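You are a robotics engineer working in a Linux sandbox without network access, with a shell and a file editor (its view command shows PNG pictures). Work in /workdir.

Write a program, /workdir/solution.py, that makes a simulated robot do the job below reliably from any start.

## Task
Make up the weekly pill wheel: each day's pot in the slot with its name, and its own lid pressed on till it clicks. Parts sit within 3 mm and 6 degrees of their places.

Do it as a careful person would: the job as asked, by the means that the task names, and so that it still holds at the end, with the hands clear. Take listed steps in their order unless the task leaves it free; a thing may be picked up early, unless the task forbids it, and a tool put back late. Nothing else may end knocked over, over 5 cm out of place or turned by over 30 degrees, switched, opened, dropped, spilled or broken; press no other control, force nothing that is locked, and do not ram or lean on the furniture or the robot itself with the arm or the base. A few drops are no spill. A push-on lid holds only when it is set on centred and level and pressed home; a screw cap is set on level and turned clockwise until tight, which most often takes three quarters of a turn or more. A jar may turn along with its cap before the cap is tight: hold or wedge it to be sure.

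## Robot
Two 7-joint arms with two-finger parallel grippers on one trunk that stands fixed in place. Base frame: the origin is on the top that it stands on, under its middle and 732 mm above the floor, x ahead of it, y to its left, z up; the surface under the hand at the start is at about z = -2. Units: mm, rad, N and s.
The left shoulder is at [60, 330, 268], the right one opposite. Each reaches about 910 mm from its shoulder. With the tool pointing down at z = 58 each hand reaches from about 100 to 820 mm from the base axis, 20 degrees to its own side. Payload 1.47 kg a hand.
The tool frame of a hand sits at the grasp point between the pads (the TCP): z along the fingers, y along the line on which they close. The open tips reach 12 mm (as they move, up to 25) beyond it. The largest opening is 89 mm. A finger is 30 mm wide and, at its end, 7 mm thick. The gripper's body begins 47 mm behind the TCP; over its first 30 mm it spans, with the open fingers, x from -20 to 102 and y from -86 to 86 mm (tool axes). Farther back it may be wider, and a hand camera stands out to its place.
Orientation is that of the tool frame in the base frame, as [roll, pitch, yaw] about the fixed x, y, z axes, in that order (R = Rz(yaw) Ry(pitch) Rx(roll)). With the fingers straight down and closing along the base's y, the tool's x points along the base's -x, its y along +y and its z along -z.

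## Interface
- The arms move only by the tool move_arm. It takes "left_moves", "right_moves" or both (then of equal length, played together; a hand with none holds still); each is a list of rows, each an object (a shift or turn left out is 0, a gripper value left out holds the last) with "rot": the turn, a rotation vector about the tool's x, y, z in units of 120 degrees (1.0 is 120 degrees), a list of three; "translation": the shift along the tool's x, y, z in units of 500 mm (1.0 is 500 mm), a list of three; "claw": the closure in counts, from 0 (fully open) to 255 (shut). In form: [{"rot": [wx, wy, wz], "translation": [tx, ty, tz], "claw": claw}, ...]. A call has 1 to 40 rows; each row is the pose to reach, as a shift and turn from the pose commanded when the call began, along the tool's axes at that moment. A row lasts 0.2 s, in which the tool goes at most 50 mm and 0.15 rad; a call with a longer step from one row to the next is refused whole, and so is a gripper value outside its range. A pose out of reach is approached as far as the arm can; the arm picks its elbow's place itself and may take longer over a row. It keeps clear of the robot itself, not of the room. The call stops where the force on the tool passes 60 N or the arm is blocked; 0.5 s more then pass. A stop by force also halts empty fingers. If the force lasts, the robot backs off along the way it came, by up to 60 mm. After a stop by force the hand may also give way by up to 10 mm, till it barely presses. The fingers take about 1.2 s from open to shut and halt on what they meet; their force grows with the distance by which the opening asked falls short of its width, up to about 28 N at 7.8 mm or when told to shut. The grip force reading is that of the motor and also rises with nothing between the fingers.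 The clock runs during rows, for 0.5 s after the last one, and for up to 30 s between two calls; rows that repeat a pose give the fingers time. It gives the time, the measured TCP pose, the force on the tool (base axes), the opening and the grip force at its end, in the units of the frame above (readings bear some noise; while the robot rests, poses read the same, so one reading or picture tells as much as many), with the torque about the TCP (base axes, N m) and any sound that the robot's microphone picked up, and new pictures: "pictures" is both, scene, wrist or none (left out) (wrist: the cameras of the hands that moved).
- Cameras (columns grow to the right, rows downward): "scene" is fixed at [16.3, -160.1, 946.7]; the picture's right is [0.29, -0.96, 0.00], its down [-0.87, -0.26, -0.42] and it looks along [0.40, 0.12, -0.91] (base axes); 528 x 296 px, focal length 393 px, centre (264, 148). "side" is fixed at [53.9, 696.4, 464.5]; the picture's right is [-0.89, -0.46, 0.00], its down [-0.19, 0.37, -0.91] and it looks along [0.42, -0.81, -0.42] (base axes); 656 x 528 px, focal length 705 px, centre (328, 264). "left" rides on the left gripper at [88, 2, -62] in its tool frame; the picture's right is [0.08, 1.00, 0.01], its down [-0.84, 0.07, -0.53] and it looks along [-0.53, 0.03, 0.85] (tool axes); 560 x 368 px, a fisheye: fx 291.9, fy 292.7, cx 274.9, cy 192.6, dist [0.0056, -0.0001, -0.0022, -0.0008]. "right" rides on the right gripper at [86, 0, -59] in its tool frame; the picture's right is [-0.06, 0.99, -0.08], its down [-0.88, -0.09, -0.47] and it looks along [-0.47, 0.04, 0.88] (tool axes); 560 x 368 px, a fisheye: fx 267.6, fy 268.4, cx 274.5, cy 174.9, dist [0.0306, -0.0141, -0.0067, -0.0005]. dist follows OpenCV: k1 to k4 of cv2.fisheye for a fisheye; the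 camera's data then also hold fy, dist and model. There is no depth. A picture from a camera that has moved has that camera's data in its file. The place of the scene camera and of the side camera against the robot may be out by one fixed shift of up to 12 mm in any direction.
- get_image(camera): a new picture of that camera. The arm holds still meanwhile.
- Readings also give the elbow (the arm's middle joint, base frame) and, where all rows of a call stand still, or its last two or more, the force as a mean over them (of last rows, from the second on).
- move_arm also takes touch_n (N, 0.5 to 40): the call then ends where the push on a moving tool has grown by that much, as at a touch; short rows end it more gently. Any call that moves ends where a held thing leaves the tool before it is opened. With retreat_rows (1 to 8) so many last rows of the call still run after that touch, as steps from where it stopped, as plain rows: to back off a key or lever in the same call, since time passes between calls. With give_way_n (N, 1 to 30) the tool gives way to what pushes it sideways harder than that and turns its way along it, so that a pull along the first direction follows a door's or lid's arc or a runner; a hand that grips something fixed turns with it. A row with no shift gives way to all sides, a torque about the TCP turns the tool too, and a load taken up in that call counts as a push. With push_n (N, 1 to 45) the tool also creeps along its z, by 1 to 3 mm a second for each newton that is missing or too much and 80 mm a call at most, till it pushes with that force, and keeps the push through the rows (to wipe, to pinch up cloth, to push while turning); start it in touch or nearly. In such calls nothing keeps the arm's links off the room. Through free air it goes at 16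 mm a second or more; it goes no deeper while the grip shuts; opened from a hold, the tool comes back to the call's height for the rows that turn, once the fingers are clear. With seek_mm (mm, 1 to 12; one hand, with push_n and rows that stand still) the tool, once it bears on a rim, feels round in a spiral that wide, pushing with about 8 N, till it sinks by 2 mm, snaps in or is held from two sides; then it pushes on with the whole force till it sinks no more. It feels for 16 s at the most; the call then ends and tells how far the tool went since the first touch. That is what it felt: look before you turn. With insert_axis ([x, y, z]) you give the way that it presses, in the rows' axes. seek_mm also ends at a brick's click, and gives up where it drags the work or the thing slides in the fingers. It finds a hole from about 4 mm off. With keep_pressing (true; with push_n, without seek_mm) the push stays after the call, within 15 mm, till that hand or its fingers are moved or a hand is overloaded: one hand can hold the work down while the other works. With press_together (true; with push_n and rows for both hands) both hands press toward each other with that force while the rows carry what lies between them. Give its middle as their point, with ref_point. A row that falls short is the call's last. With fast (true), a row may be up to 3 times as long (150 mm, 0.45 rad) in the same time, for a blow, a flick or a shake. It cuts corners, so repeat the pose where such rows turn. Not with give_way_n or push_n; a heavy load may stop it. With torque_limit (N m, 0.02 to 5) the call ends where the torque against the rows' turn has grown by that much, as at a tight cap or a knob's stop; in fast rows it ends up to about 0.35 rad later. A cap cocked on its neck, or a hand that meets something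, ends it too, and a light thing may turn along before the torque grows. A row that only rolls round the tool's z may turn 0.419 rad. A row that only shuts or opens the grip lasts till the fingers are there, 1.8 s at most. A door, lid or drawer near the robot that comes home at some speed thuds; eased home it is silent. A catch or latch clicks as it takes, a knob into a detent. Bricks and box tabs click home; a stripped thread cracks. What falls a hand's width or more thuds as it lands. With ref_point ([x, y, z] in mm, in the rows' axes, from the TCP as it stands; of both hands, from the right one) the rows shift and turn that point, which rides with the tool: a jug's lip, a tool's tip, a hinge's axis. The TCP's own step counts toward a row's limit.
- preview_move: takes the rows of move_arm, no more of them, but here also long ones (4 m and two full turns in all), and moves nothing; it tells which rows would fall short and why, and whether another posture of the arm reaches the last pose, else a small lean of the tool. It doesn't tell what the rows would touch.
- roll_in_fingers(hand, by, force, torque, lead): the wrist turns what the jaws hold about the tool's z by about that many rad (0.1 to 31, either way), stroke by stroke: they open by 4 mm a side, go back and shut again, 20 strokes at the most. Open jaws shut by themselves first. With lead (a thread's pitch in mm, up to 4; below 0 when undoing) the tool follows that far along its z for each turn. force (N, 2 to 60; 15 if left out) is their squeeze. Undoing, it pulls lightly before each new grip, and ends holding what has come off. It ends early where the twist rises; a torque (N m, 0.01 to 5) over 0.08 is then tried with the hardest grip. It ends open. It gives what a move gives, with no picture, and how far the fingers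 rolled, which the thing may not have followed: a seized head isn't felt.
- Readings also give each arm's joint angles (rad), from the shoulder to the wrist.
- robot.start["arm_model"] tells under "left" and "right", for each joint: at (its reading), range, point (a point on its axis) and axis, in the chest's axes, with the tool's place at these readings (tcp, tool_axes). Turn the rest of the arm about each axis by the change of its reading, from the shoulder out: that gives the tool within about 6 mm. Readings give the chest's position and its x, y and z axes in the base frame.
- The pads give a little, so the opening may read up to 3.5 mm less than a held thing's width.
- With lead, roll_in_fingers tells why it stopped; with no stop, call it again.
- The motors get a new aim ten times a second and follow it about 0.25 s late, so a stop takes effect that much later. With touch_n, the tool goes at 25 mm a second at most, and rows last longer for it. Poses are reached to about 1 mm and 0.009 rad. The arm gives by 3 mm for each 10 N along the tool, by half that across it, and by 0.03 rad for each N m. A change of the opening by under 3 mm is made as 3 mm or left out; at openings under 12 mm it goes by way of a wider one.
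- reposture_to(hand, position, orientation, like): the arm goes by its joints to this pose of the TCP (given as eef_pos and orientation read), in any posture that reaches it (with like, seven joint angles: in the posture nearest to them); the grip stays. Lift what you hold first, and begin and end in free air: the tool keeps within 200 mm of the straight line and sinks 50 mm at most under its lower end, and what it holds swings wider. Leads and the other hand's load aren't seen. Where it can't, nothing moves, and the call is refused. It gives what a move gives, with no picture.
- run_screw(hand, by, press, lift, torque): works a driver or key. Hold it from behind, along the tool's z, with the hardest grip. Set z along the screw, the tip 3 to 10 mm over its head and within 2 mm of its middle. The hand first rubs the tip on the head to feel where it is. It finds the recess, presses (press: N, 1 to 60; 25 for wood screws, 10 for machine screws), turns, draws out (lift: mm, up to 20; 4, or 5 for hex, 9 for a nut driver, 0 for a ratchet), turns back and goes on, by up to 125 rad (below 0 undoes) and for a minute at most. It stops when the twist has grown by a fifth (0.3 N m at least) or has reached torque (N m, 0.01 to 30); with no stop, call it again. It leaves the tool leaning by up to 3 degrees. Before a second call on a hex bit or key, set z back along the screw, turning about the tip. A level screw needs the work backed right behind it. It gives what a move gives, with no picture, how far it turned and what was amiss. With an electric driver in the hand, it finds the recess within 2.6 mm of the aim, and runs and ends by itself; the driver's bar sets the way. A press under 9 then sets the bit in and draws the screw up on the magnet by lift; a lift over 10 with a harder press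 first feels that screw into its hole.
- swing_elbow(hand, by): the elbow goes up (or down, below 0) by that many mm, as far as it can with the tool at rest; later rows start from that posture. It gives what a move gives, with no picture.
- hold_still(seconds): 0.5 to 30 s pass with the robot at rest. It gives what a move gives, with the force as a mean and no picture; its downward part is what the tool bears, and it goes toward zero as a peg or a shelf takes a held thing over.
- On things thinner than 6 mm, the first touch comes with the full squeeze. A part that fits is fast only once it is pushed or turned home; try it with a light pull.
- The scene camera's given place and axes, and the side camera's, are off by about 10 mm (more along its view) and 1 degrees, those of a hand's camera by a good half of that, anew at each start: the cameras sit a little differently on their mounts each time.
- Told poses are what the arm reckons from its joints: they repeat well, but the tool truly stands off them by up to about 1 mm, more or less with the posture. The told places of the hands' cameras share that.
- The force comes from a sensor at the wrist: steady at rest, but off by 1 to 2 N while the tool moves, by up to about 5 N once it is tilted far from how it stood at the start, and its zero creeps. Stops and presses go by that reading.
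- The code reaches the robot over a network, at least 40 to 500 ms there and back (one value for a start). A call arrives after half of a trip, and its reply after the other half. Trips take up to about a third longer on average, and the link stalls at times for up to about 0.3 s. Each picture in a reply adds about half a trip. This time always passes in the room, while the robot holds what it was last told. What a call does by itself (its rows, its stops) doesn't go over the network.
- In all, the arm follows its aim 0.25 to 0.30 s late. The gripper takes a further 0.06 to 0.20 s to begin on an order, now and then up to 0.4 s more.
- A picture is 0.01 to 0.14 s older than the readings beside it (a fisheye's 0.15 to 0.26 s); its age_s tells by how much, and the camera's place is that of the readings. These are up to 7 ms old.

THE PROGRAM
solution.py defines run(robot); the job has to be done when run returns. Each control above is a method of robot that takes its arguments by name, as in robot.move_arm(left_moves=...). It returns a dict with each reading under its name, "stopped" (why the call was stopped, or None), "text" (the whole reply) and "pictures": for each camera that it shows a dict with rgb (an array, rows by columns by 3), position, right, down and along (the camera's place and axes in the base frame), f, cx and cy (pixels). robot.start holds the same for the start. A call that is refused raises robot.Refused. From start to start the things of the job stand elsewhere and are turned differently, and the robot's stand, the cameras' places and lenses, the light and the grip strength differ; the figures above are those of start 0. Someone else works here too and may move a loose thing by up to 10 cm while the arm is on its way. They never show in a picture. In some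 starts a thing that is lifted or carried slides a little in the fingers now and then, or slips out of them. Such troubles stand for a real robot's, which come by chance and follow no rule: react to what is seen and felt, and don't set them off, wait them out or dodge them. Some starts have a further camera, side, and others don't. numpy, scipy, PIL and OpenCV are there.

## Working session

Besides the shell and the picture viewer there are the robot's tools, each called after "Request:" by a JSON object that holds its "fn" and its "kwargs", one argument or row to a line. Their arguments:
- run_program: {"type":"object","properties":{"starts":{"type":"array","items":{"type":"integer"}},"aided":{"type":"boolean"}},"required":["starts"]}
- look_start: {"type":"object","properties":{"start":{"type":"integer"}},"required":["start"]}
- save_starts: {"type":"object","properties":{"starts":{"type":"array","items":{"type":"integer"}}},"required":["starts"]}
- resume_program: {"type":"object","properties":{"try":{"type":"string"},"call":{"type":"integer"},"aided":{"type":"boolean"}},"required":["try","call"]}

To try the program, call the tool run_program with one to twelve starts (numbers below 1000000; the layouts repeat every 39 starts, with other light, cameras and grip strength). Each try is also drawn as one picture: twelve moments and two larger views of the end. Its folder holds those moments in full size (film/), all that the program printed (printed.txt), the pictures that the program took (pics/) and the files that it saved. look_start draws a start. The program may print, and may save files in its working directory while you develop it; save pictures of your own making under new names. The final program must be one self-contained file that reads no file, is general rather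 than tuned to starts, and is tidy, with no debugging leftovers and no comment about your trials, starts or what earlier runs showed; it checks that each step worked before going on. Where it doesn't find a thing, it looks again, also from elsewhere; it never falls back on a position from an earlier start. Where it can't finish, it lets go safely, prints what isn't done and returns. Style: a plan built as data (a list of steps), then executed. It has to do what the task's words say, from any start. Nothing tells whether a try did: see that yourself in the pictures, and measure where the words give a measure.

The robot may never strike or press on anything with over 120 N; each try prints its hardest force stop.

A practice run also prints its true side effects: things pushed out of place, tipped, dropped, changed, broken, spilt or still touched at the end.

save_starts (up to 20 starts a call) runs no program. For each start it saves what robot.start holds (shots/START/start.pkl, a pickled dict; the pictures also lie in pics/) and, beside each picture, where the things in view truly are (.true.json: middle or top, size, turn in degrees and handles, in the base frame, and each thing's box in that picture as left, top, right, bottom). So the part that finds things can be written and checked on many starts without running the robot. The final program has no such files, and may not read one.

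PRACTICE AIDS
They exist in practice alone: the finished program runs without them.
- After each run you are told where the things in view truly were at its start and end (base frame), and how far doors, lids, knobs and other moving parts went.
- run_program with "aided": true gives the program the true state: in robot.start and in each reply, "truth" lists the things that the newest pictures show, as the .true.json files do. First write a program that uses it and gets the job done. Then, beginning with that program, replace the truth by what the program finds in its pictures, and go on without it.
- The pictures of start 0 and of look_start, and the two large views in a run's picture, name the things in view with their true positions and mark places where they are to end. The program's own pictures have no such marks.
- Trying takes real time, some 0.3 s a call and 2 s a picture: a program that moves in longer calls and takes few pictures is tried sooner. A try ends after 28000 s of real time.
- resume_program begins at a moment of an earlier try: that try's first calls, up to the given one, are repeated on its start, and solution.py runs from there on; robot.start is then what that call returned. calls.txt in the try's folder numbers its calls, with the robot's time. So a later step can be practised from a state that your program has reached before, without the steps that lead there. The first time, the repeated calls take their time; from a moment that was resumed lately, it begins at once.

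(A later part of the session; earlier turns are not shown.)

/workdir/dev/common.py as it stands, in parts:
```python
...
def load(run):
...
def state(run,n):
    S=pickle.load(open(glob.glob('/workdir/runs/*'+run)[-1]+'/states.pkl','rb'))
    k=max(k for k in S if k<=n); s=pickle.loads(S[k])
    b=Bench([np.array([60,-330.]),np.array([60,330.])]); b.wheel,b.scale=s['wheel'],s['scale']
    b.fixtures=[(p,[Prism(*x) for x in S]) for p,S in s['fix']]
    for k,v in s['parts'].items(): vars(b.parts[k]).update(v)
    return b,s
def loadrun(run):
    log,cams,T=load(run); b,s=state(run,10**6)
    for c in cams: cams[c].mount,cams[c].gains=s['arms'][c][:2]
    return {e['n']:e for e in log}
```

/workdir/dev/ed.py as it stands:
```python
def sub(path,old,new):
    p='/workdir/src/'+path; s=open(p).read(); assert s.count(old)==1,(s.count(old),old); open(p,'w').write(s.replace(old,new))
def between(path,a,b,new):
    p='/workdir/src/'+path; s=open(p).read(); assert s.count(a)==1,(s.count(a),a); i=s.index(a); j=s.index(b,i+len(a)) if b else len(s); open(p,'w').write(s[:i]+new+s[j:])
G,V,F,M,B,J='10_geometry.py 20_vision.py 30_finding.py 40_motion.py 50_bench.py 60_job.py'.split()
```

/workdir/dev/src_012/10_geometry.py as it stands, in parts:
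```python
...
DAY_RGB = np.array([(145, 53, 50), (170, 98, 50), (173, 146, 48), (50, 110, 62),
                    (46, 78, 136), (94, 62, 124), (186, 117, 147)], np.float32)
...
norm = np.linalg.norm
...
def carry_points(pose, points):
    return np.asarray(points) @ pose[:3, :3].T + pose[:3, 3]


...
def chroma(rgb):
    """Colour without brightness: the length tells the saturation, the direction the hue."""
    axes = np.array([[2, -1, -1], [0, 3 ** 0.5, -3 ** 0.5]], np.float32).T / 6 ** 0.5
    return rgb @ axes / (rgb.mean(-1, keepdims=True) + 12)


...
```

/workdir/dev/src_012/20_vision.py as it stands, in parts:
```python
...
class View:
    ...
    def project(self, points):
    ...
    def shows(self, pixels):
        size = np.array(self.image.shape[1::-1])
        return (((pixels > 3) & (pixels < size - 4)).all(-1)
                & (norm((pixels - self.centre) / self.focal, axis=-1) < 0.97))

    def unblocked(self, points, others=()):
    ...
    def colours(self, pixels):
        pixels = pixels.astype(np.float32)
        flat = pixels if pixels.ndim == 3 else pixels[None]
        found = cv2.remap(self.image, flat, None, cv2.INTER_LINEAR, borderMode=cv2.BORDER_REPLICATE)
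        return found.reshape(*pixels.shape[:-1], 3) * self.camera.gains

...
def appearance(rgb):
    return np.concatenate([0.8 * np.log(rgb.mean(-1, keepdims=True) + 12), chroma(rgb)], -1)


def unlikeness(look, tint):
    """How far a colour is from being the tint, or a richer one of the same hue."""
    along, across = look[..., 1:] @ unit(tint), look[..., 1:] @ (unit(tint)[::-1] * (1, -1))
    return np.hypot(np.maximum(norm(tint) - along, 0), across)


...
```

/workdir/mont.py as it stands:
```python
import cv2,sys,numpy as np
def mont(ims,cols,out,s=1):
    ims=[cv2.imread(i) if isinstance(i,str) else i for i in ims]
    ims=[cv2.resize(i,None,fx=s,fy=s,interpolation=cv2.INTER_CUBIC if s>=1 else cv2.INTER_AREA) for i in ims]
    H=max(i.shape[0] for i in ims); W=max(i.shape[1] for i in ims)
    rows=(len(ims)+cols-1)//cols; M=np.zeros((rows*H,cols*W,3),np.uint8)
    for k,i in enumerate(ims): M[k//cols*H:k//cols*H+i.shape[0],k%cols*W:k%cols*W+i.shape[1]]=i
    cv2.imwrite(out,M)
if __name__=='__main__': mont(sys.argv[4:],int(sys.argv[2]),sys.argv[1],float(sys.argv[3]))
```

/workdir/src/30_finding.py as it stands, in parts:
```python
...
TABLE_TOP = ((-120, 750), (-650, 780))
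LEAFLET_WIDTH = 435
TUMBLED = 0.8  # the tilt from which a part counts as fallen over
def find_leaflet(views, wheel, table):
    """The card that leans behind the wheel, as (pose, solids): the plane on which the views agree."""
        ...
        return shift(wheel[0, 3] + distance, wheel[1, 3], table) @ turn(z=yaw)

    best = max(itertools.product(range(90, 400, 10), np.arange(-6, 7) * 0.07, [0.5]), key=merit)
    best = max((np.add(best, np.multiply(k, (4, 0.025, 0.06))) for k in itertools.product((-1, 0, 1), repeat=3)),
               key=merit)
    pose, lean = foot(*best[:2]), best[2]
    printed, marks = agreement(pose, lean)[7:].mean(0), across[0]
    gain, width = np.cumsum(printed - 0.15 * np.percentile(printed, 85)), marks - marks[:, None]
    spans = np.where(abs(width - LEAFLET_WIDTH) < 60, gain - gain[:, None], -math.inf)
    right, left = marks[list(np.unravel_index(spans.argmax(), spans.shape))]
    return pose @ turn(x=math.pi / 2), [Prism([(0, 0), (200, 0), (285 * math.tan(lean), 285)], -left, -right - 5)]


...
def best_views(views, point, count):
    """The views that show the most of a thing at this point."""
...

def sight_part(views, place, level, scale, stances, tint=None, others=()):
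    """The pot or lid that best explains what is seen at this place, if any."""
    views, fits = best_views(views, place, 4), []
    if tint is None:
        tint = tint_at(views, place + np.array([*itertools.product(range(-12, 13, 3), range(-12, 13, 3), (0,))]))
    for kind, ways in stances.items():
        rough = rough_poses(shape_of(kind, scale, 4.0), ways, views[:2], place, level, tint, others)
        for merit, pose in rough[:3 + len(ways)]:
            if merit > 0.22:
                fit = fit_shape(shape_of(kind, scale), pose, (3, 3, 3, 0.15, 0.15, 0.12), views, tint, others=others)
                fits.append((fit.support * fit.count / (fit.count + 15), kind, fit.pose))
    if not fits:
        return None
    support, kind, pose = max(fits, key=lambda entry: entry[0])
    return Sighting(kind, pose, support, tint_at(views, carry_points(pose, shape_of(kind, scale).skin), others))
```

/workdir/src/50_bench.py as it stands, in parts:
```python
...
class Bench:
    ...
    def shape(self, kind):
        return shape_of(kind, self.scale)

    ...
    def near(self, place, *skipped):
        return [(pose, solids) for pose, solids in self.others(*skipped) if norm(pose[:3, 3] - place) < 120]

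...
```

```bash
cd /workdir && cat src/20_vision.py src/40_motion.py
```

```text
# ------------------------------------------------------------------------------------------ vision

@dataclass
class Camera:
    """What has been learnt about a camera: the error of its told place, and its colour cast."""
    mount: np.ndarray = field(default_factory=lambda: np.eye(4))
    gains: np.ndarray = field(default_factory=lambda: np.ones(3, np.float32))


class View:
    """One picture with its lens model. blockers are (pose, solids) of what stands in the way."""

    def __init__(self, picture, camera, blockers=()):
        u, _, vt = np.linalg.svd(np.column_stack([picture["right"], picture["down"], picture["along"]]))
        self.told = frame(u @ vt, picture["position"])
        self.camera, self.blockers = camera, list(blockers)
        self.focal = np.array([picture["f"], picture.get("fy", picture["f"])])
        self.centre = np.array([picture["cx"], picture["cy"]])
        self.bend = np.r_[1, picture["dist"]][::-1] if picture.get("model") == "fisheye" else None
        self.image = cv2.GaussianBlur(np.asarray(picture["rgb"], np.float32), (0, 0), 0.6)

    @property
    def pose(self):
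        return self.told @ self.camera.mount

    @property
    def eye(self):
        return self.pose[:3, 3]

    def project(self, points):
        seen = carry_points(inv(self.pose), points)
        if self.bend is None:
            return seen[..., :2] / np.maximum(seen[..., 2:], 1) * self.focal + self.centre
        off_axis = np.hypot(seen[..., 0], seen[..., 1]) + 1e-9
        angle = np.arctan2(off_axis, seen[..., 2])
        bent = angle * np.polyval(self.bend, np.minimum(angle, 1.3) ** 2)
        return seen[..., :2] * (bent / off_axis)[..., None] * self.focal + self.centre

    def shows(self, pixels):
        size = np.array(self.image.shape[1::-1])
        return (((pixels > 3) & (pixels < size - 4)).all(-1)
                & (norm((pixels - self.centre) / self.focal, axis=-1) < 0.97))

    def unblocked(self, points, others=()):
        free = np.ones(len(points), bool)
        for pose, solids in (*self.blockers, *others):
            back = inv(pose)
            local, eye = carry_points(back, points), carry_points(back, self.eye)
            for solid in solids:
                free &= ~solid.hides(local, eye, 0.6)
        return free

    def colours(self, pixels):
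        pixels = pixels.astype(np.float32)
        flat = pixels if pixels.ndim == 3 else pixels[None]
        found = cv2.remap(self.image, flat, None, cv2.INTER_LINEAR, borderMode=cv2.BORDER_REPLICATE)
        return found.reshape(*pixels.shape[:-1], 3) * self.camera.gains

    def pixels_per_mm(self, point):
        return self.focal[0] / norm(point - self.eye)


def appearance(rgb):
    return np.concatenate([0.8 * np.log(rgb.mean(-1, keepdims=True) + 12), chroma(rgb)], -1)


def unlikeness(look, tint):
    """How far a colour is from being the tint, or a richer one of the same hue."""
    along, across = look[..., 1:] @ unit(tint), look[..., 1:] @ (unit(tint)[::-1] * (1, -1))
    return np.hypot(np.maximum(norm(tint) - along, 0), across)


@dataclass
class Profiles:
    """Edge evidence across each visible model point, at half-pixel steps about its expected place."""
    contrast: np.ndarray
    peaks: np.ndarray
    places: np.ndarray
    slopes: np.ndarray
    weights: np.ndarray


@dataclass
class Sketch:
    """A shape's visible edge points in one view. flow tells how their pixels follow a shift."""
    points: np.ndarray
    pixels: np.ndarray
    flow: np.ndarray
    across: np.ndarray
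    inside: np.ndarray
    outline: np.ndarray
    crease: np.ndarray


def sketch(view, shape, pose, others=()):
    eye = carry_points(inv(pose), view.eye)
    sight = unit(eye - shape.points)
    facing = np.sort([(sight * shape.first).sum(1), (sight * shape.second).sum(1)], axis=0)
    outline = shape.tinted & (facing[0] <= 0)
    seen, backed = (facing[1] > 0) & (outline | (facing[0] > 0.15)), np.zeros(len(sight), bool)
    for solid in shape.solids:
        seen &= ~solid.hides(shape.points, eye, -0.05)
        backed |= solid.hides(shape.points, shape.points - 60 * sight, -0.05)
    points = carry_points(pose, shape.points)
    pixels = view.project(points)
    seen &= view.shows(pixels) & view.unblocked(points, others)
    if seen.sum() < 12:
        return None
    points, pixels, outline, axes = points[seen], pixels[seen], outline[seen], pose[:3, :3]
    flow = 10 * (view.project(points[:, None] + 0.1 * np.eye(3)) - pixels[:, None]).swapaxes(1, 2)
    across = unit(np.einsum("nij,nj->ni", flow, shape.tangents[seen] @ axes.T))[:, ::-1] * (1, -1)
    outward = np.where(outline[:, None], (shape.first + shape.second)[seen], np.cross(shape.tangents[seen], UP))
    across *= np.sign(np.einsum("ni,nij,nj->n", across, flow, outward @ axes.T) + 1e-9)[:, None]
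    outline &= ~backed[seen]
    return Sketch(points, pixels, flow, across, shape.inside[seen], outline, shape.tinted[seen] & ~outline)


def edge_profiles(view, shape, pose, tint, reach, pivot, others):
    drawn = sketch(view, shape, pose, others)
    if drawn is None:
        return None
    points, pixels, flow, across, inside, outline, crease = vars(drawn).values()
    along = across[:, ::-1] * (1, -1)
    steps = np.arange(-2 * reach - 3, 2 * reach + 4) / 2
    line = pixels[:, None] + across[:, None] * steps[None, :, None]
    rgb = sum(view.colours(line + k * along[:, None]) for k in (-1.3, 0, 1.3)) / 3

    look = appearance(rgb)
    change, foreign = look[:, :-6] - look[:, 6:], unlikeness(look, tint)
    expected = np.where(outline[:, None], 1.3 * (foreign[:, 6:] - foreign[:, :-6]), np.einsum("nkc,nc->nk", change, inside))
    contrast = np.maximum(expected, np.where(crease, 0.7, 0.2 * outline)[:, None] * norm(change, axis=2))
    contrast = contrast ** 2 / (contrast ** 2 + 0.16 ** 2)

    steep = norm(rgb[:, 3:-1] - rgb[:, 1:-3], axis=2)
    before, here, after = steep[:, :-2], steep[:, 1:-1], steep[:, 2:]
    peaks = (here >= before) & (here > after)
    places = steps[3:-3] + peaks * 0.25 * (before - after) / np.minimum(before - 2 * here + after, -1e-6)

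    about = pose @ pivot
    push = np.einsum("ni,nij->nj", across, flow) @ about[:3, :3]
    slopes = np.hstack([push, np.cross(carry_points(inv(about), points), push)])
    return Profiles(contrast, peaks, places, slopes, np.where(crease, 0.4, 1.0))


@dataclass
class Fit:
    pose: np.ndarray
    support: float = 0.0
    count: int = 0


def fit_shape(shape, guess, doubt, views, tint=(1.0, 0.0), pivot=np.eye(4), others=()):
    """The pose near guess at which the shape's edges lie on those in the views.

    doubt holds the spreads of the three shifts and three turns, in the frame guess @ pivot. A random
    search finds the right edges; least squares then settles on them. support (0 to 1) tells how much
    of the expected contrast is there.
    """
    doubt, state, rng = np.array(doubt, float), np.zeros(6), np.random.default_rng(0)

    def pose_at(z):
        return guess @ pivot @ twist(z * doubt) @ inv(pivot)

    def measure(reach):
        found = [edge_profiles(v, shape, pose_at(state), np.asarray(tint), reach, pivot, others) for v in views]
        found = [vars(p).values() for p in found if p is not None]
        return Profiles(*map(np.concatenate, zip(*found))) if found else None

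    spread = max(v.pixels_per_mm(guess[:3, 3]) for v in views) * max(doubt[:3].max(), 20 * doubt[3:].max())
    for reach, width in ((int(np.clip(3 * spread, 4, 24)), 1.0), (5, min(0.4, 1.5 / spread))):
        seen = measure(reach)
        if seen is None:
            return Fit(guess)
        mean, root, rows = np.zeros(6), np.eye(6) * width, np.arange(len(seen.slopes))[:, None]
        for blur in np.geomspace(reach / 2.5, 0.8, 6):
            table = ndimage.gaussian_filter1d(seen.contrast, blur, axis=1)
            table[:, [0, -1]] = 0
            tries = mean + rng.standard_normal((500, 6)) @ root.T
            columns = np.clip(2 * ((seen.slopes * doubt) @ tries.T + reach) + 0.5, 0, 4 * reach).astype(int)
            merit = seen.weights @ table[rows, columns] / seen.weights.sum() - 0.002 * ((state + tries) ** 2).sum(1)
            best = tries[np.argsort(merit)[-25:]]
            mean, root = best[-12:].mean(0), np.linalg.cholesky(1.3 * np.cov(best.T) + 1e-6 * np.eye(6))
        state += mean

    for tolerance in (1.5, 1.0, 0.7, 0.7):
        seen = measure(3)
        if seen is None:
            return Fit(guess)
        merit = seen.contrast * seen.peaks / (1 + (seen.places / (2 * tolerance)) ** 2)
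        pick = np.arange(len(merit)), merit.argmax(1)
        miss, strength = seen.places[pick], (seen.contrast * seen.peaks)[pick] * seen.weights
        slopes, step = seen.slopes * doubt, np.zeros(6)
        for _ in range(4):
            trust = strength / (1 + ((miss - slopes @ step) / tolerance) ** 2) ** 2
            step = np.linalg.solve(slopes.T * trust @ slopes + np.eye(6), slopes.T @ (trust * miss) - state)
        state += step
    support = strength @ np.exp(-0.5 * (miss - slopes @ step) ** 2) / seen.weights.sum()
    return Fit(pose_at(state), float(support), len(miss))


def from_above(view, area, height, cell):
    """The view laid flat on a level plane: colours, where they are valid, and the cells' places."""
    (x0, x1), (y0, y1) = area
    xs, ys = np.meshgrid(np.arange(x0, x1, cell), np.arange(y0, y1, cell))
    points = np.dstack([xs, ys, np.full_like(xs, height)])
    pixels = view.project(points)
    return view.colours(pixels), view.shows(pixels), points


def detail(rgb, valid):
    """What stands out from its surroundings in a flat picture, at half the resolution."""
    look = (appearance(rgb) * (0.7, 1, 1)).astype(np.float32)
    look = (look - cv2.GaussianBlur(look, (0, 0), 12)) * valid[..., None]
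    return cv2.GaussianBlur(look, (0, 0), 1.6)[::2, ::2].copy()


@lru_cache(maxsize=None)
def wheel_drawing(scale, yaw, filled):
    xs, ys = np.meshgrid(*[np.arange(-66, 67) * 1.5] * 2)
    day = np.round((yaw - np.arctan2(ys, xs)) / SECTOR)
    local = (xs + 1j * ys) * np.exp(-1j * (yaw - day * SECTOR)) / scale
    out, side, day = local.real, abs(local.imag), day.astype(int) % 7
    drawing = np.full((*xs.shape, 3), (95, 65, 50), np.float32)
    slot = (out > HUB) & (out < RIM_INNER) & (side < out * math.tan(SECTOR / 2) - 1.8)
    drawing[(out < RIM_OUTER) & ~slot] = 190
    painted = (out > LABEL_INNER) & (out < LABEL_OUTER) & (side < LABEL_HALF) | slot & np.isin(day, filled)
    drawing[painted] = DAY_RGB[day[painted]]
    return detail(drawing, abs(local) < DISC_RADIUS - 2)


def spot_wheel(views, area, height, scales, filled=()):
    """Matches a drawing of the wheel against the views: (pose, scale) of the best likeness."""
    layers = [from_above(view, area, height + FRAME_HEIGHT / 2, 1.5) for view in views]
    flats, places, found = [detail(rgb, valid) for rgb, valid, _ in layers], layers[0][2], []
    for scale, yaw in itertools.product(scales, np.arange(56) * SECTOR / 8):
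        drawing = wheel_drawing(scale, yaw, filled)
        likeness = sum(np.maximum(cv2.matchTemplate(flat, drawing, cv2.TM_CCORR_NORMED), 0) ** 2 for flat in flats)
        row, column = np.unravel_index(likeness.argmax(), likeness.shape)
        found.append((likeness[row, column], *places[2 * row + 66, 2 * column + 66, :2], yaw, scale))
    _, x, y, yaw, scale = max(found)
    return shift(x, y, height) @ turn(z=yaw), scale


def around(point, reach):
    return [(middle - reach, middle + reach) for middle in point[:2]]


def calibrate_on_wheel(views, rough):
    """Sets the views' camera right from several looks at the empty wheel: (wheel pose, scale)."""
    sightings = []
    for view in views:
        pose, scale = spot_wheel([view], around(rough[:3, 3], 135), rough[2, 3], np.geomspace(0.84, 1.18, 7))
        fit = fit_shape(shape_of("wheel", scale), pose, (3, 3, 4, 0.012, 0.012, 0.04), [view])
        if fit.support > 0.45:
            sightings.append((view, inv(view.pose) @ fit.pose, scale))
    if len(sightings) < len(views) - 1:
        raise Trouble("the wheel was not seen clearly enough to calibrate the camera")

    def misfit(x):
        back, rows = inv(shift(*x[6:9]) @ turn(z=x[9])), [x[:3] / 8, x[3:6] / 0.012]
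        for view, seen, scale in sightings:
            placed = view.told @ twist(x[:6]) @ frame(seen[:3, :3], seen[:3, 3] * x[10] / scale)
            rows.append(untwist(back @ placed) / (0.25, 0.25, 0.25, 0.003, 0.003, 0.002))
        return np.concatenate(rows)

    first = sightings[0][0].pose @ sightings[0][1]
    x = least_squares(misfit, np.r_[np.zeros(6), first[:3, 3], azimuth(first[:, 0]), 1.0], x_scale="jac").x
    if abs(misfit(x)).max() > 6:
        raise Trouble("the looks at the wheel do not agree")
    camera, wheel = views[0].camera, shift(*x[6:9]) @ turn(z=x[9])
    camera.mount = twist(x[:6])
    hub = carry_points(wheel, [(20 * x[10] * math.cos(a), 20 * x[10] * math.sin(a), FRAME_HEIGHT) for a in range(44)])
    white = np.median(np.vstack([view.colours(view.project(hub)) for view in views]), axis=0)
    camera.gains = camera.gains * white.mean() / white
    return wheel, float(x[10])


# ------------------------------------------------------------------------------------------ motion

def heading_of(tool):
    """The tool's turn about the vertical, whatever its lean."""
    return math.atan2(tool[1, 0] + tool[0, 1], tool[0, 0] - tool[1, 1])


def lean_of(tool):
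    """The rotation vector (base axes) that takes the tool from straight down to where it points."""
    return untwist(tool @ inv(pointing_down((0, 0, 0), heading_of(tool))))[3:]


def straight(start, goal, step):
    """Poses along the straight line, at most step mm and a row's turn apart."""
    way = untwist(inv(start) @ goal)
    count = max(1, math.ceil(norm(way[:3]) / step), math.ceil(norm(way[3:]) / 0.12))
    return [start @ twist(way * k / count) for k in range(1, count + 1)]


def hand_balls(gap):
    """The hand as rows of (x, y, z, radius) in the tool frame: camera, body, knuckles and fingers."""
    tip = tip_reach(gap)
    balls = [(95, 0, -76, 28), (55, 0, -105, 20), (0, 0, -100, 48), (0, 0, -150, 50), (0, 0, -215, 60)]
    for side in (-1, 1):
        balls.append((0, side * (gap / 2 + 23), tip - 62, 20))
        outline = [*itertools.product((-15, -5, 5, 15), (0, 6.5)), (-8, 12), (0, 12), (8, 12)]
        balls += [(x, side * (gap / 2 + y), tip - back, 0) for x, y in outline for back in (0, 12, 26, 40)]
    return np.array(balls, float)


def clearance(tools, balls, obstacles):
    """For each tool pose, the least room between the balls and the obstacles, given as (pose, solids)."""
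    centres = np.array([carry_points(tool, balls[:, :3]) for tool in tools])
    room = np.full(len(centres), 100.0)
    for pose, solids in obstacles:
        local = carry_points(inv(pose), centres)
        for solid in solids:
            room = np.minimum(room, (solid.distance(local) - balls[:, 3]).min(1))
    return room


class Arm:
    """One arm with its gripper and camera. aim is the pose last commanded, from which rows count."""

    GIVE = 0.3  # mm by which the aim lies beyond the tool for each newton of push

    def __init__(self, robot, name):
        self.robot, self.name, self.reply, self.camera = robot, name, robot.start, Camera()
        model = robot.start["arm_model"][name]
        self.column = np.add(model["point"][0], robot.start["chest position"])[:2]
        self.roll_sense = -np.sign(np.dot(model["axis"][6], model["tool_axes"][2]))
        self.side = np.sign(self.column[1])
        self.aim, self.sounds = self.pose, []
        self.lens = inv(self.pose) @ self.look().told
        self.calibrated = self.parked = False

    def reading(self, name):
        return np.array(self.reply[f"{self.name}_{name}"], float)

    @property
    def pose(self):
        return frame(Rotation.from_euler("xyz", self.reading("orientation")).as_matrix(), self.reading("eef_pos"))

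    @property
    def gap(self):
        return float(self.reading("grip_width"))

    @property
    def push(self):
        return float(-self.reading("force") @ self.pose[:3, 2])

    @property
    def contortion(self):
        """How far the upper arm or forearm has rolled round, as they do in the course of the work."""
        return abs(self.reading("joint angles")[[2, 4]]).max()

    def bearing(self, position):
        return azimuth(position[:2] - self.column)

    def roll_for(self, tool):
        """How far the camera is turned from pointing away from the column; the wrist ends near +-pi."""
        return wrap(heading_of(tool) - self.bearing(tool[:3, 3]))

    def wrist_radius(self, tool):
        return norm(carry_points(tool, (0, 0, -250))[:2] - self.column)

    def sweep(self, waypoints, step):
        """Rows through the waypoints that pass round the column and never turn the wrist past its end."""
        rolls = [self.roll_for(tool) for tool in waypoints]
        if waypoints[0] is self.aim:
            joint = self.roll_sense * self.reading("joint angles")[6]
            rolls[0] = joint + wrap(rolls[0] - joint)
        knots = np.array([np.r_[tool[:3, 3], lean_of(tool), roll, min(norm(tool[:2, 3] - self.column), 240)]
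                          for tool, roll in zip(waypoints, rolls)])

        def pose_at(t):
            state = np.array([np.interp(t, range(len(knots)), values) for values in knots.T])
            out = state[:2] - self.column
            position = np.r_[self.column + unit(out) * max(norm(out), state[7]), state[2]]
            return shift(*position) @ turn(*state[3:6]) @ pointing_down((0, 0, 0), azimuth(out) + state[6])

        times = np.linspace(0, len(knots) - 1, 24 * len(knots) - 23)
        probes = [pose_at(t) for t in times]
        ways = np.array([untwist(inv(a) @ b) for a, b in zip(probes, probes[1:])])
        needed = np.r_[0, np.cumsum(np.maximum(norm(ways[:, :3], axis=1) / step, norm(ways[:, 3:], axis=1) / 0.135))]
        marks = np.linspace(0, needed[-1], math.ceil(needed[-1] + 1e-6) + 1)[1:]
        return [pose_at(t) for t in np.interp(marks, needed, times)]

    def rows(self, ways, gap=None):
        claw = {} if gap is None else {"claw": int(np.clip(round(255 * (1 - gap / 89)), 0, 255))}
        return {f"{self.name}_moves": [{"translation": (way[:3] / 500).tolist(),
                                        "rot": (way[3:] / math.radians(120)).tolist(), **claw} for way in ways]}

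    def reaches(self, *legs):
        """Whether the arm can follow these lists of poses, one after the other."""
        stride, ways = math.ceil(sum(map(len, legs)) / (40 - len(legs))), [np.zeros(6)]
        for pose in (pose for leg in legs for pose in leg[::-stride][::-1]):
            way = untwist(inv(self.aim) @ pose)
            laps = (way + np.r_[0, 0, 0, 2 * math.pi * lap * unit(way[3:])] for lap in (0, -1, 1))
            ways.append(min(laps, key=lambda way: norm(way - ways[-1])))
        try:
            return "every row is in reach" in self.robot.preview_move(**self.rows(ways[1:]))["text"]
        except self.robot.Refused:
            return False

    def move(self, poses, gap=None, **options):
        """Plays the poses; tells whether the arm was stopped on the way."""
        for first in range(0, len(poses), 39):
            batch, self.parked = poses[first:first + 39], False
            try:
                ways = [untwist(inv(self.aim) @ pose) for pose in (*batch, batch[-1])]
                self.reply = self.robot.move_arm(**self.rows(ways, gap), **options)
            except self.robot.Refused as refusal:
                raise Trouble(f"a move was refused: {refusal}") from refusal
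            self.sounds.append(str(self.reply.get("heard", "")))
            felt = self.pose @ shift(z=self.GIVE * self.push if self.push > 3 else 0)
            spare = np.clip(untwist(inv(felt) @ batch[-1])[3:], -0.005, 0.005)
            self.aim = shift(*np.clip((batch[-1] - felt)[:3, 3], -0.7, 0.7)) @ felt @ turn(*spare)
            if self.reply["stopped"]:
                return True
        return False

    def go(self, poses, gap=None):
        """Plays the poses through free air, and makes sure of having arrived."""
        for _ in range(2):
            if self.move(poses, gap):
                raise Trouble(f"the arm was stopped: {self.reply['stopped']}")
            miss = untwist(inv(poses[-1]) @ self.pose)
            if norm(miss[:3]) < 2.5 and norm(miss[3:]) < 0.025:
                return
            if norm(miss[:3]) > 30 or norm(miss[3:]) > 0.2:
                break
            poses = straight(self.aim, poses[-1], 15)
        raise Trouble(f"the {self.name} arm fell short of its goal")

    def line(self, goal, step=20.0, gap=None):
        self.go(straight(self.aim, goal, step), gap)

    def straighten_at(self, pose):
        """Goes to the pose in the plain elbow-up posture; tells whether there was a way."""
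        like = [-self.bearing(pose[:3, 3]), -0.8, 0, 2.4, 0, 1.3, self.roll_sense * self.roll_for(pose)]
        angles = Rotation.from_matrix(pose[:3, :3]).as_euler("xyz")
        try:
            self.reply = self.robot.reposture_to(hand=self.name, position=pose[:3, 3].tolist(),
                                                 orientation=angles.tolist(), like=like)
        except self.robot.Refused:
            return False
        self.aim = self.pose
        return True

    def grip(self, gap):
        self.move([self.aim], gap)

    def look(self):
        picture = self.robot.get_image(camera=self.name)["pictures"][self.name]
        return View(picture, self.camera, [(self.pose, finger_solids(self.gap))])

    def aiming(self, point, heading, pitch, distance, bearing=(0.0, 0.0)):
        """The tool pose from which the camera sees point at this distance and bearing off its axis."""
        axes = pointing_down((0, 0, 0), heading) @ turn(y=pitch)
        return shift(*(point - carry_points(axes @ self.lens, distance * unit(np.r_[bearing, 1])))) @ axes
```

```bash
cd /workdir && cat dev/t22.py; cat dev/tr.sh; ls runs | tr '\n' ' '; cat dev/trace.py
```

```text
from common import *
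T=pickle.load(open('leaf.pkl','rb')); ims=[]
for r in sorted(glob.glob('/workdir/runs/01[128]_*')):
    n=int(r.split('start')[1])%39; r=r.split('/')[-1]
    if n not in T and n!=34: continue
    b,s=state(r,10**6); L=loadrun(r)
    last=min(int(l.split()[0]) for l in open('/workdir/runs/'+r+'/trace.txt') if '===== find the pots' in l)
    V=[e['view'] for k,e in L.items() if 'view' in e and 2<k<=last]
    pose,solids=find_leaflet(V,b.wheel,b.table)
    if n==34: print(fmt(pose)); continue
    c=carry_points(inv(pose),T[n]['centre']); w=max(T[n]['size'][:2])
    print(r[-7:],'margins',round(c[2]-w/2-solids[0].bottom),round(solids[0].top-c[2]-w/2),'yaw',round(57.3*azimuth(pose[:,0])-90-T[n]["yaw"],1),end=" | ")
#!/bin/bash
# tr.sh run from to
awk -v a=$2 -v b=$3 '$1>=a && $1<=b' /workdir/runs/$1/trace.txt | sed -e 's/row \([0-9]*\) (\(left\|right\) hand): the force on the tool changed.*/TOUCH \1/' -e 's/ the / /' -e "s/{'\(touch\|push\)_n': \([0-9]*\)}/\1\2/" | cut -c1-${4:-170}
003_start0 004_start0 005_start17 006_start17 007_start40 007_start55 008_start45 008_start48 008_start51 008_start57 008_start59 008_start63 008_start64 008_start71 008_start73 008_start74 008_start75 008_start76 009_start51 010_start78 010_start79 010_start94 011_start78 011_start80 011_start81 011_start82 011_start83 011_start84 011_start85 011_start86 011_start87 011_start88 011_start90 011_start94 012_start103 012_start105 012_start110 012_start78 012_start89 012_start91 012_start92 012_start93 012_start95 012_start96 012_start97 012_start98 013_start100 013_start99 014_start99 015_start99 016_start100 016_start99 017_start100 018_start101 018_start102 018_start104 018_start106 018_start107 018_start108 018_start109 018_start111 018_start112 018_start113 018_start114 018_start142 

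_run=run
def run(robot):
    import builtins, traceback
    robot=Logged(robot); out=open('trace.txt','w'); t0=time.time()
    def say(*a): builtins.print(robot.n,'%.0f'%robot.last['clock'],*a,file=out,flush=True)
    def hook(cls,name,after=None,before=None):
        f=getattr(cls,name)
        def g(*a,**k):
            if before: before(*a,**k)
            r=f(*a,**k)
            if after: after(r,*a,**k)
            return r
        setattr(cls,name,g)
    def pr(*a): say('PRINT',*a); builtins.print(robot.n,*a)
    globals()['print']=pr
    def snap(job,tag):
        robot.tag=tag; b=job.bench
        robot.states[robot.n]=pickle.dumps(dict(tag=tag,wheel=b.wheel,scale=b.scale,fix=[(p,[(s.outline,s.bottom,s.top) for s in S]) for p,S in b.fixtures],parts={k:dict(vars(p)) for k,p in b.parts.items()},arms={a.name:(a.camera.mount,a.camera.gains,a.aim,a.calibrated,a.parked) for a in job.arms}))
    def step(job,s): say('=====',s.title,'real %.0f'%(time.time()-t0)); snap(job,s.title)
    hook(Job,'attempt',before=step)
    hook(Job,'recover',lambda r,job,*a:snap(job,robot.tag))
    globals()['say']=say
    def moved(r,A,poses,gap=None,**k):
        m=untwist(inv(poses[-1])@A.pose)
        if k or r or A.sounds[-1] or len(poses)==1 or norm(m[:3])>2 or A.reading('elbow')[2]<230: say(' move',A.name[0],len(poses),k or '',fmt(m[:3]),'F',fmt(A.reading('force')),'gap',A.gap,A.sounds[-1],(A.reply['stopped'] or '')[11:100],'LOW ELBOW' if A.reading('elbow')[2]<230 else '')
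    hook(Arm,'move',moved)
    hook(Arm,'reaches',lambda r,A,*l: r or say(' noreach',A.name[0],robot.text[:170]))
    def true_pose(b,part):
        t=robot.truth.get('%s %s'%(DAYS[part.day].lower(),part.kind))
        if t and t['n']==robot.n: return shift(*t['centre'])@turn(z=math.radians(t['yaw']-90))@shift(z=(16 if part.kind=='pot' else -4.55)*b.scale)
    def fitted(r,b,part,guess,*a,**k):
        t=true_pose(b,part)
        say(' fit',part,fmt(inv(guess)@r.pose),'%.2f'%r.support,r.count,*(() if t is None else ('err',(r.pose-t)[:3,3].round(1))))
    hook(Bench,'fit',fitted)
    hook(Bench,'track_wheel',lambda r,b,*a: say(' wheel',r and round(r,1),fmt(b.wheel)))
    def brief(pose): return None if pose is None else ' '.join(map(str,np.r_[pose[:3,3],57.3*tilt_of(pose)].round().astype(int)))
    hook(Bench,'find_parts',lambda r,b,*a,**k: say(' found',' | '.join('%s%s %s'%(DAYS[p.day][:2],p.kind,brief(p.pose)) for p in b.parts.values())))
    hook(Bench,'search',lambda r,b,part,v,a: say(' search',part,len(v),[(brief(s.pose),round(s.support,2)) for s in r[:4]]))
    hook(Arm,'straighten_at',lambda r,A,p: say(' posture',A.name,r,A.reading('joint angles').round(1)),lambda A,p: say(' twisted',A.name,A.reading('joint angles').round(1)))
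    hook(Job,'choose_grasp',lambda r,job,part,*a: say(' grasp',r[0].name,r[1].name,r[3],fmt(part.pose[:3,3]),'tilt %.0f'%(57.3*tilt_of(part.pose))))
    hook(Job,'calibrate',lambda r,job,A,*a: say(' calib',A.name,fmt(A.camera.mount),job.bench.scale,fmt(job.bench.wheel)))
    hook(Job,'lower',lambda r,*a: say(' left %.1f'%r))
    hook(Job,'set_aside',before=lambda job,*a:say(' set aside'))
    hook(Job,'set_down',before=lambda job,path,tool:say(' set down',brief(tool@job.load.hold),'lean %.0f'%(180-57.3*tilt_of(tool))))
    try: (resume if 'resume' in globals() else _run)(robot)
    except Exception: pr(traceback.format_exc())
    finally: robot.save()
```

```bash
cd /workdir/dev && cat > t24.py <<'E'
from common import *
import json
for r in sys.argv[1:]:
    b,s=state(r,10**6); L=loadrun(r)
    last=min(int(l.split()[0]) for l in open('/workdir/runs/'+r+'/trace.txt') if '===== find the pots' in l)
    V=[e['view'] for k,e in L.items() if 'view' in e and 2<k<=last]
    pose,solids=find_leaflet(V,b.wheel,b.table)
    C=carry_points(pose,solids[0].corners); print(r,C.round())
    ims=[]
    for v in V[:10]:
        im=np.clip(v.image,0,255).astype(np.uint8)[...,::-1].copy()
        for i,j in ((0,2),(3,5),(0,3),(2,5)):
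            P=C[i]+np.linspace(0,1,30)[:,None]*(C[j]-C[i]); px=v.project(P)
            for u in px[v.shows(px)]: cv2.circle(im,tuple(u.round().astype(int)),2,(0,255,0),-1)
        ims.append(im)
    cv2.imwrite('/workdir/v/leaf112.png',np.vstack([np.hstack(ims[k:k+3]) for k in (2,6)]))
E
OMP_NUM_THREADS=1 python3 t24.py 018_start112; python3 - <<'E'
import pickle
T=pickle.load(open('/workdir/dev/leaf.pkl','rb'))
print([(n,round(max(t['size'][:2])),round(t['yaw'])) for n,t in T.items()])
E
```

```text
018_start112 [[ 597.  227.    1.]
 [ 792.  186.    1.]
 [ 749.  195.  286.]
 [ 511. -174.    1.]
 [ 707. -215.    1.]
 [ 663. -206.  286.]]
[(1, 412, -98), (2, 392, -102), (3, 402, -89), (6, 439, -90), (8, 391, -98), (14, 437, -95), (15, 389, -88), (16, 391, -90), (19, 427, -94), (21, 439, -88), (22, 432, -80), (24, 421, -102), (27, 439, -98), (29, 390, -84), (32, 403, -92), (35, 410, -102), (36, 390, -72), (37, 423, -93)]
```

View /workdir/v/leaf112.png

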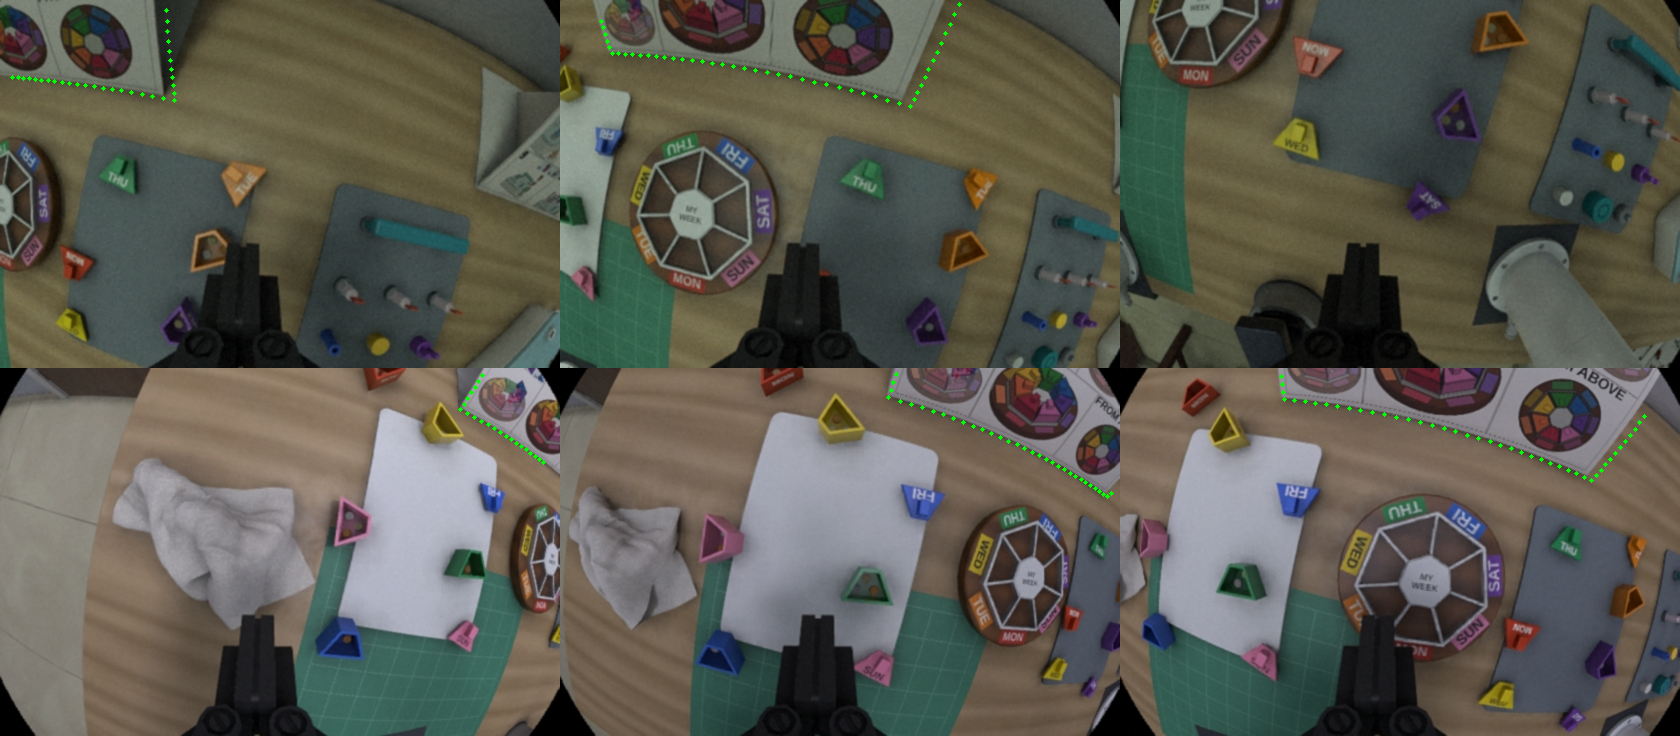

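```bash
cd /workdir/dev && cat > e8.py <<'E'
from ed import *
sub(F,"LEAFLET_WIDTH = 435","LEAFLET_WIDTH = 425")
sub(F,"abs(width - LEAFLET_WIDTH) < 60","abs(width - LEAFLET_WIDTH) < 45")
sub(F,"285)], -left, -right - 5)]","285)], -left - 5, -right - 5)]")
sub(F,'''def sight_part(views,''','''def tinted_share(views, shape, pose, tint, others):
    """How much of the shape, at this pose, shows the tint."""
    middle, samples = shape.solids[0].corners.mean(0), [False]
    points = carry_points(pose, middle + 0.85 * (shape.points - middle))
    for view in best_views(views, pose[:3, 3], 4):
        pixels = view.project(points)
        alike = unlikeness(appearance(view.colours(pixels)), tint) < 0.4 * norm(tint)
        samples.extend(alike[view.shows(pixels) & view.unblocked(points, others)])
    return np.mean(samples)


def sight_part(views,''')
E
python3 e8.py; OMP_NUM_THREADS=1 python3 t22.py
```

```text
start80 margins 2 11 yaw -0.0 | start81 margins 16 12 yaw 0.4 | start84 margins 14 12 yaw 0.0 | start86 margins 16 18 yaw -0.0 | start94 margins 16 23 yaw 0.0 | tart105 margins 1 15 yaw -0.0 | tart110 margins 22 20 yaw 0.6 | start92 margins 17 11 yaw -0.4 | start93 margins 16 20 yaw -0.6 | start97 margins 20 8 yaw -0.0 | tart102 margins 21 23 yaw -0.0 | tart107 margins 19 11 yaw 0.6 | [562.15 65.97 0.68 89.65 -9.45 -9.45]
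tart113 margins 0 25 yaw -0.0 | tart114 margins 22 18 yaw -0.5 | 
```

```bash
cd /workdir && dev/tr.sh 018_start112 75 270 170 | grep -v ' move ' | head -120
```

```text
76 114  calib right [6.55 5.34 -5.52 -0.01 -0.07 0.41] 0.9758344609358702 [384.95 57.83 23.76 0.00 0.00 171.06]
76 114 ===== find pots and lids real 210
76 114  found Mopot 621 361 31 0 | Tupot 354 -226 38 0 | Wepot 547 289 37 0 | Thpot 380 255 36 0 | Frpot 297 414 34 16 | Sapot 265 -190 38 1 | Supot 422 410 34 17 | Molid
76 114 ===== seat Monday pot real 314
78 149  twisted right [ 1.8  0.8 -2.8  2.3  0.2  1.6 -0.5]
79 153  posture right True [ 0.2 -0.9 -0.6  2.3 -0.4  1.7  0.4]
81 155 PRINT Trying to seat Monday pot: the Monday pot is out of reach
87 162  search Monday pot 2 [('426 407 7 172', np.float64(0.39))]
93 168  search Monday pot 2 []
110 186  search Monday pot 5 [('425 55 62 23', np.float64(0.43)), ('-85 -39 38 4', np.float64(0.33)), ('422 27 55 4', np.float64(0.33))]
118 204  search Monday pot 2 [('369 97 52 20', np.float64(0.32))]
119 204  noreach l left hand would fall short: row 10, 11 (row 10: arm would meet the robot's body; short by 29.0 mm and 0.087 rad; no clear posture reaches the last pose
120 204  noreach l left hand would fall short: row 11, 12 (row 11: arm would meet the robot's body; short by 44.0 mm and 0.122 rad; no clear posture reaches the last pose
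121 204  noreach l left hand would fall short: row 15, 16 (row 15: arm would meet the robot's body; short by 19.0 mm and 0.0 rad; no clear posture reaches the last pose f
122 204  noreach l left hand would fall short: row 17, 18 (row 17: arm would meet the robot's body; short by 20.0 mm and 0.0 rad; no clear posture reaches the last pose f
139 229  search Monday pot 5 [('622 362 31 1', np.float64(0.73))]
141 234 PRINT Trying to seat Monday pot: the Monday pot is out of reach
147 240  search Monday pot 2 [('426 406 8 173', np.float64(0.37))]
153 247  search Monday pot 2 []
170 264  search Monday pot 5 [('424 55 61 23', np.float64(0.42))]
178 283  search Monday pot 2 [('337 136 46 81', np.float64(0.44)), ('422 36 50 4', np.float64(0.35)), ('369 98 54 8', np.float64(0.34))]
181 290  grasp right ('body', 1, 0, np.float64(-0.6)) False [337.35 135.78 46.44] tilt 81
183 296  fit Monday pot [0.96 -5.46 -0.59 -0.17 -0.51 -0.12] 0.13 178
183 296 PRINT Trying to seat Monday pot: the Monday pot is not where it was seen
192 310  search Monday pot 2 [('416 53 56 13', np.float64(0.36))]
198 321  search Monday pot 2 [('419 36 55 7', np.float64(0.34)), ('368 97 53 10', np.float64(0.32))]
215 344  search Monday pot 5 [('424 55 61 22', np.float64(0.41)), ('354 81 46 89', np.float64(0.34)), ('356 108 33 120', np.float64(0.34))]
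223 362  search Monday pot 2 [('361 115 40 98', np.float64(0.44)), ('422 36 49 4', np.float64(0.39))]
224 362  grasp left ('body', 1, 0, np.float64(0.3)) False [361.09 115.23 40.13] tilt 98
226 369  fit Monday pot [-2.41 0.13 -0.37 0.32 1.12 -2.38] 0.38 66
228 371  fit Monday pot [0.30 -0.58 -0.15 -0.52 -0.27 -1.03] 0.33 219
228 371  fit Monday pot [-0.42 -0.02 -0.00 -0.11 -0.11 0.26] 0.30 101
231 379 PRINT Trying to seat Monday pot: the fingers did not get hold of the Monday pot
238 387  search Monday pot 2 []
255 410  search Monday pot 5 [('425 55 62 23', np.float64(0.42)), ('-87 -36 36 4', np.float64(0.32))]
263 428  search Monday pot 2 [('345 142 40 83', np.float64(0.45)), ('422 36 50 4', np.float64(0.37)), ('369 98 53 15', np.float64(0.32))]
264 428  grasp left ('body', -1, 0, np.float64(-0.44999999999999996)) False [344.91 141.61 40.31] tilt 83
266 438  fit Monday pot [3.99 2.87 -0.59 3.08 -0.86 -2.26] 0.12 178
266 438 PRINT Trying to seat Monday pot: the Monday pot is not where it was seen
```

```bash
cd /workdir/dev && cat > t25.py <<'E'
from common import *
R={}
for r in sorted(glob.glob('/workdir/runs/01[28]_*')):
    r=r.split('/')[-1]; L=loadrun(r)
    tr=open('/workdir/runs/'+r+'/trace.txt').read().splitlines()
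    last=min(int(l.split()[0]) for l in tr if '===== find the pots' in l)
    b,s=state(r,last)
    V=[e['view'] for k,e in L.items() if 'view' in e and 2<k<=last]
    for p in b.parts.values():
        if p.pose is not None:
            f=tinted_share(V,b.shape(p.kind),p.pose,p.tint,b.near(p.pose[:3,3],p)); g=tinted_share(V,b.shape(p.kind),p.pose,chroma(DAY_RGB[p.day]),b.near(p.pose[:3,3],p))
            R.setdefault(str(p),[]).append((f,g))
for k,v in R.items(): v=np.array(v); print(k,np.sort(v[:,0])[:4].round(2),np.median(v[:,0]).round(2),np.sort(v[:,1])[:4].round(2))
E
OMP_NUM_THREADS=1 python3 t25.py
```

```text
the Monday pot [0.83 0.83 0.84 0.86] 0.91 [0.59 0.61 0.63 0.68]
the Tuesday pot [0.86 0.88 0.88 0.89] 0.95 [0.6  0.77 0.84 0.84]
the Wednesday pot [0.75 0.93 0.93 0.95] 0.98 [0.65 0.79 0.84 0.85]
the Thursday pot [0.49 0.62 0.63 0.64] 0.77 [0.35 0.47 0.48 0.52]
the Friday pot [0.73 0.74 0.8  0.82] 0.93 [0.63 0.66 0.79 0.8 ]
the Saturday pot [0.67 0.69 0.69 0.72] 0.83 [0.53 0.54 0.57 0.64]
the Sunday pot [0.92 0.92 0.92 0.93] 0.96 [0.38 0.74 0.76 0.82]
the Monday lid [0.64 0.68 0.72 0.78] 0.86 [0.66 0.67 0.69 0.7 ]
the Tuesday lid [0.67 0.77 0.78 0.81] 0.89 [0.6  0.71 0.78 0.79]
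the Wednesday lid [0.97 0.99 0.99 1.  ] 1.0 [0.96 0.97 1.   1.  ]
the Thursday lid [0.6  0.67 0.67 0.68] 0.79 [0.49 0.55 0.6  0.65]
the Friday lid [0.64 0.67 0.67 0.68] 0.81 [0.63 0.63 0.65 0.65]
the Saturday lid [0.71 0.73 0.74 0.81] 0.84 [0.63 0.78 0.81 0.82]
the Sunday lid [0.99 0.99 0.99 1.  ] 1.0 [0.94 0.97 0.98 0.99]
```

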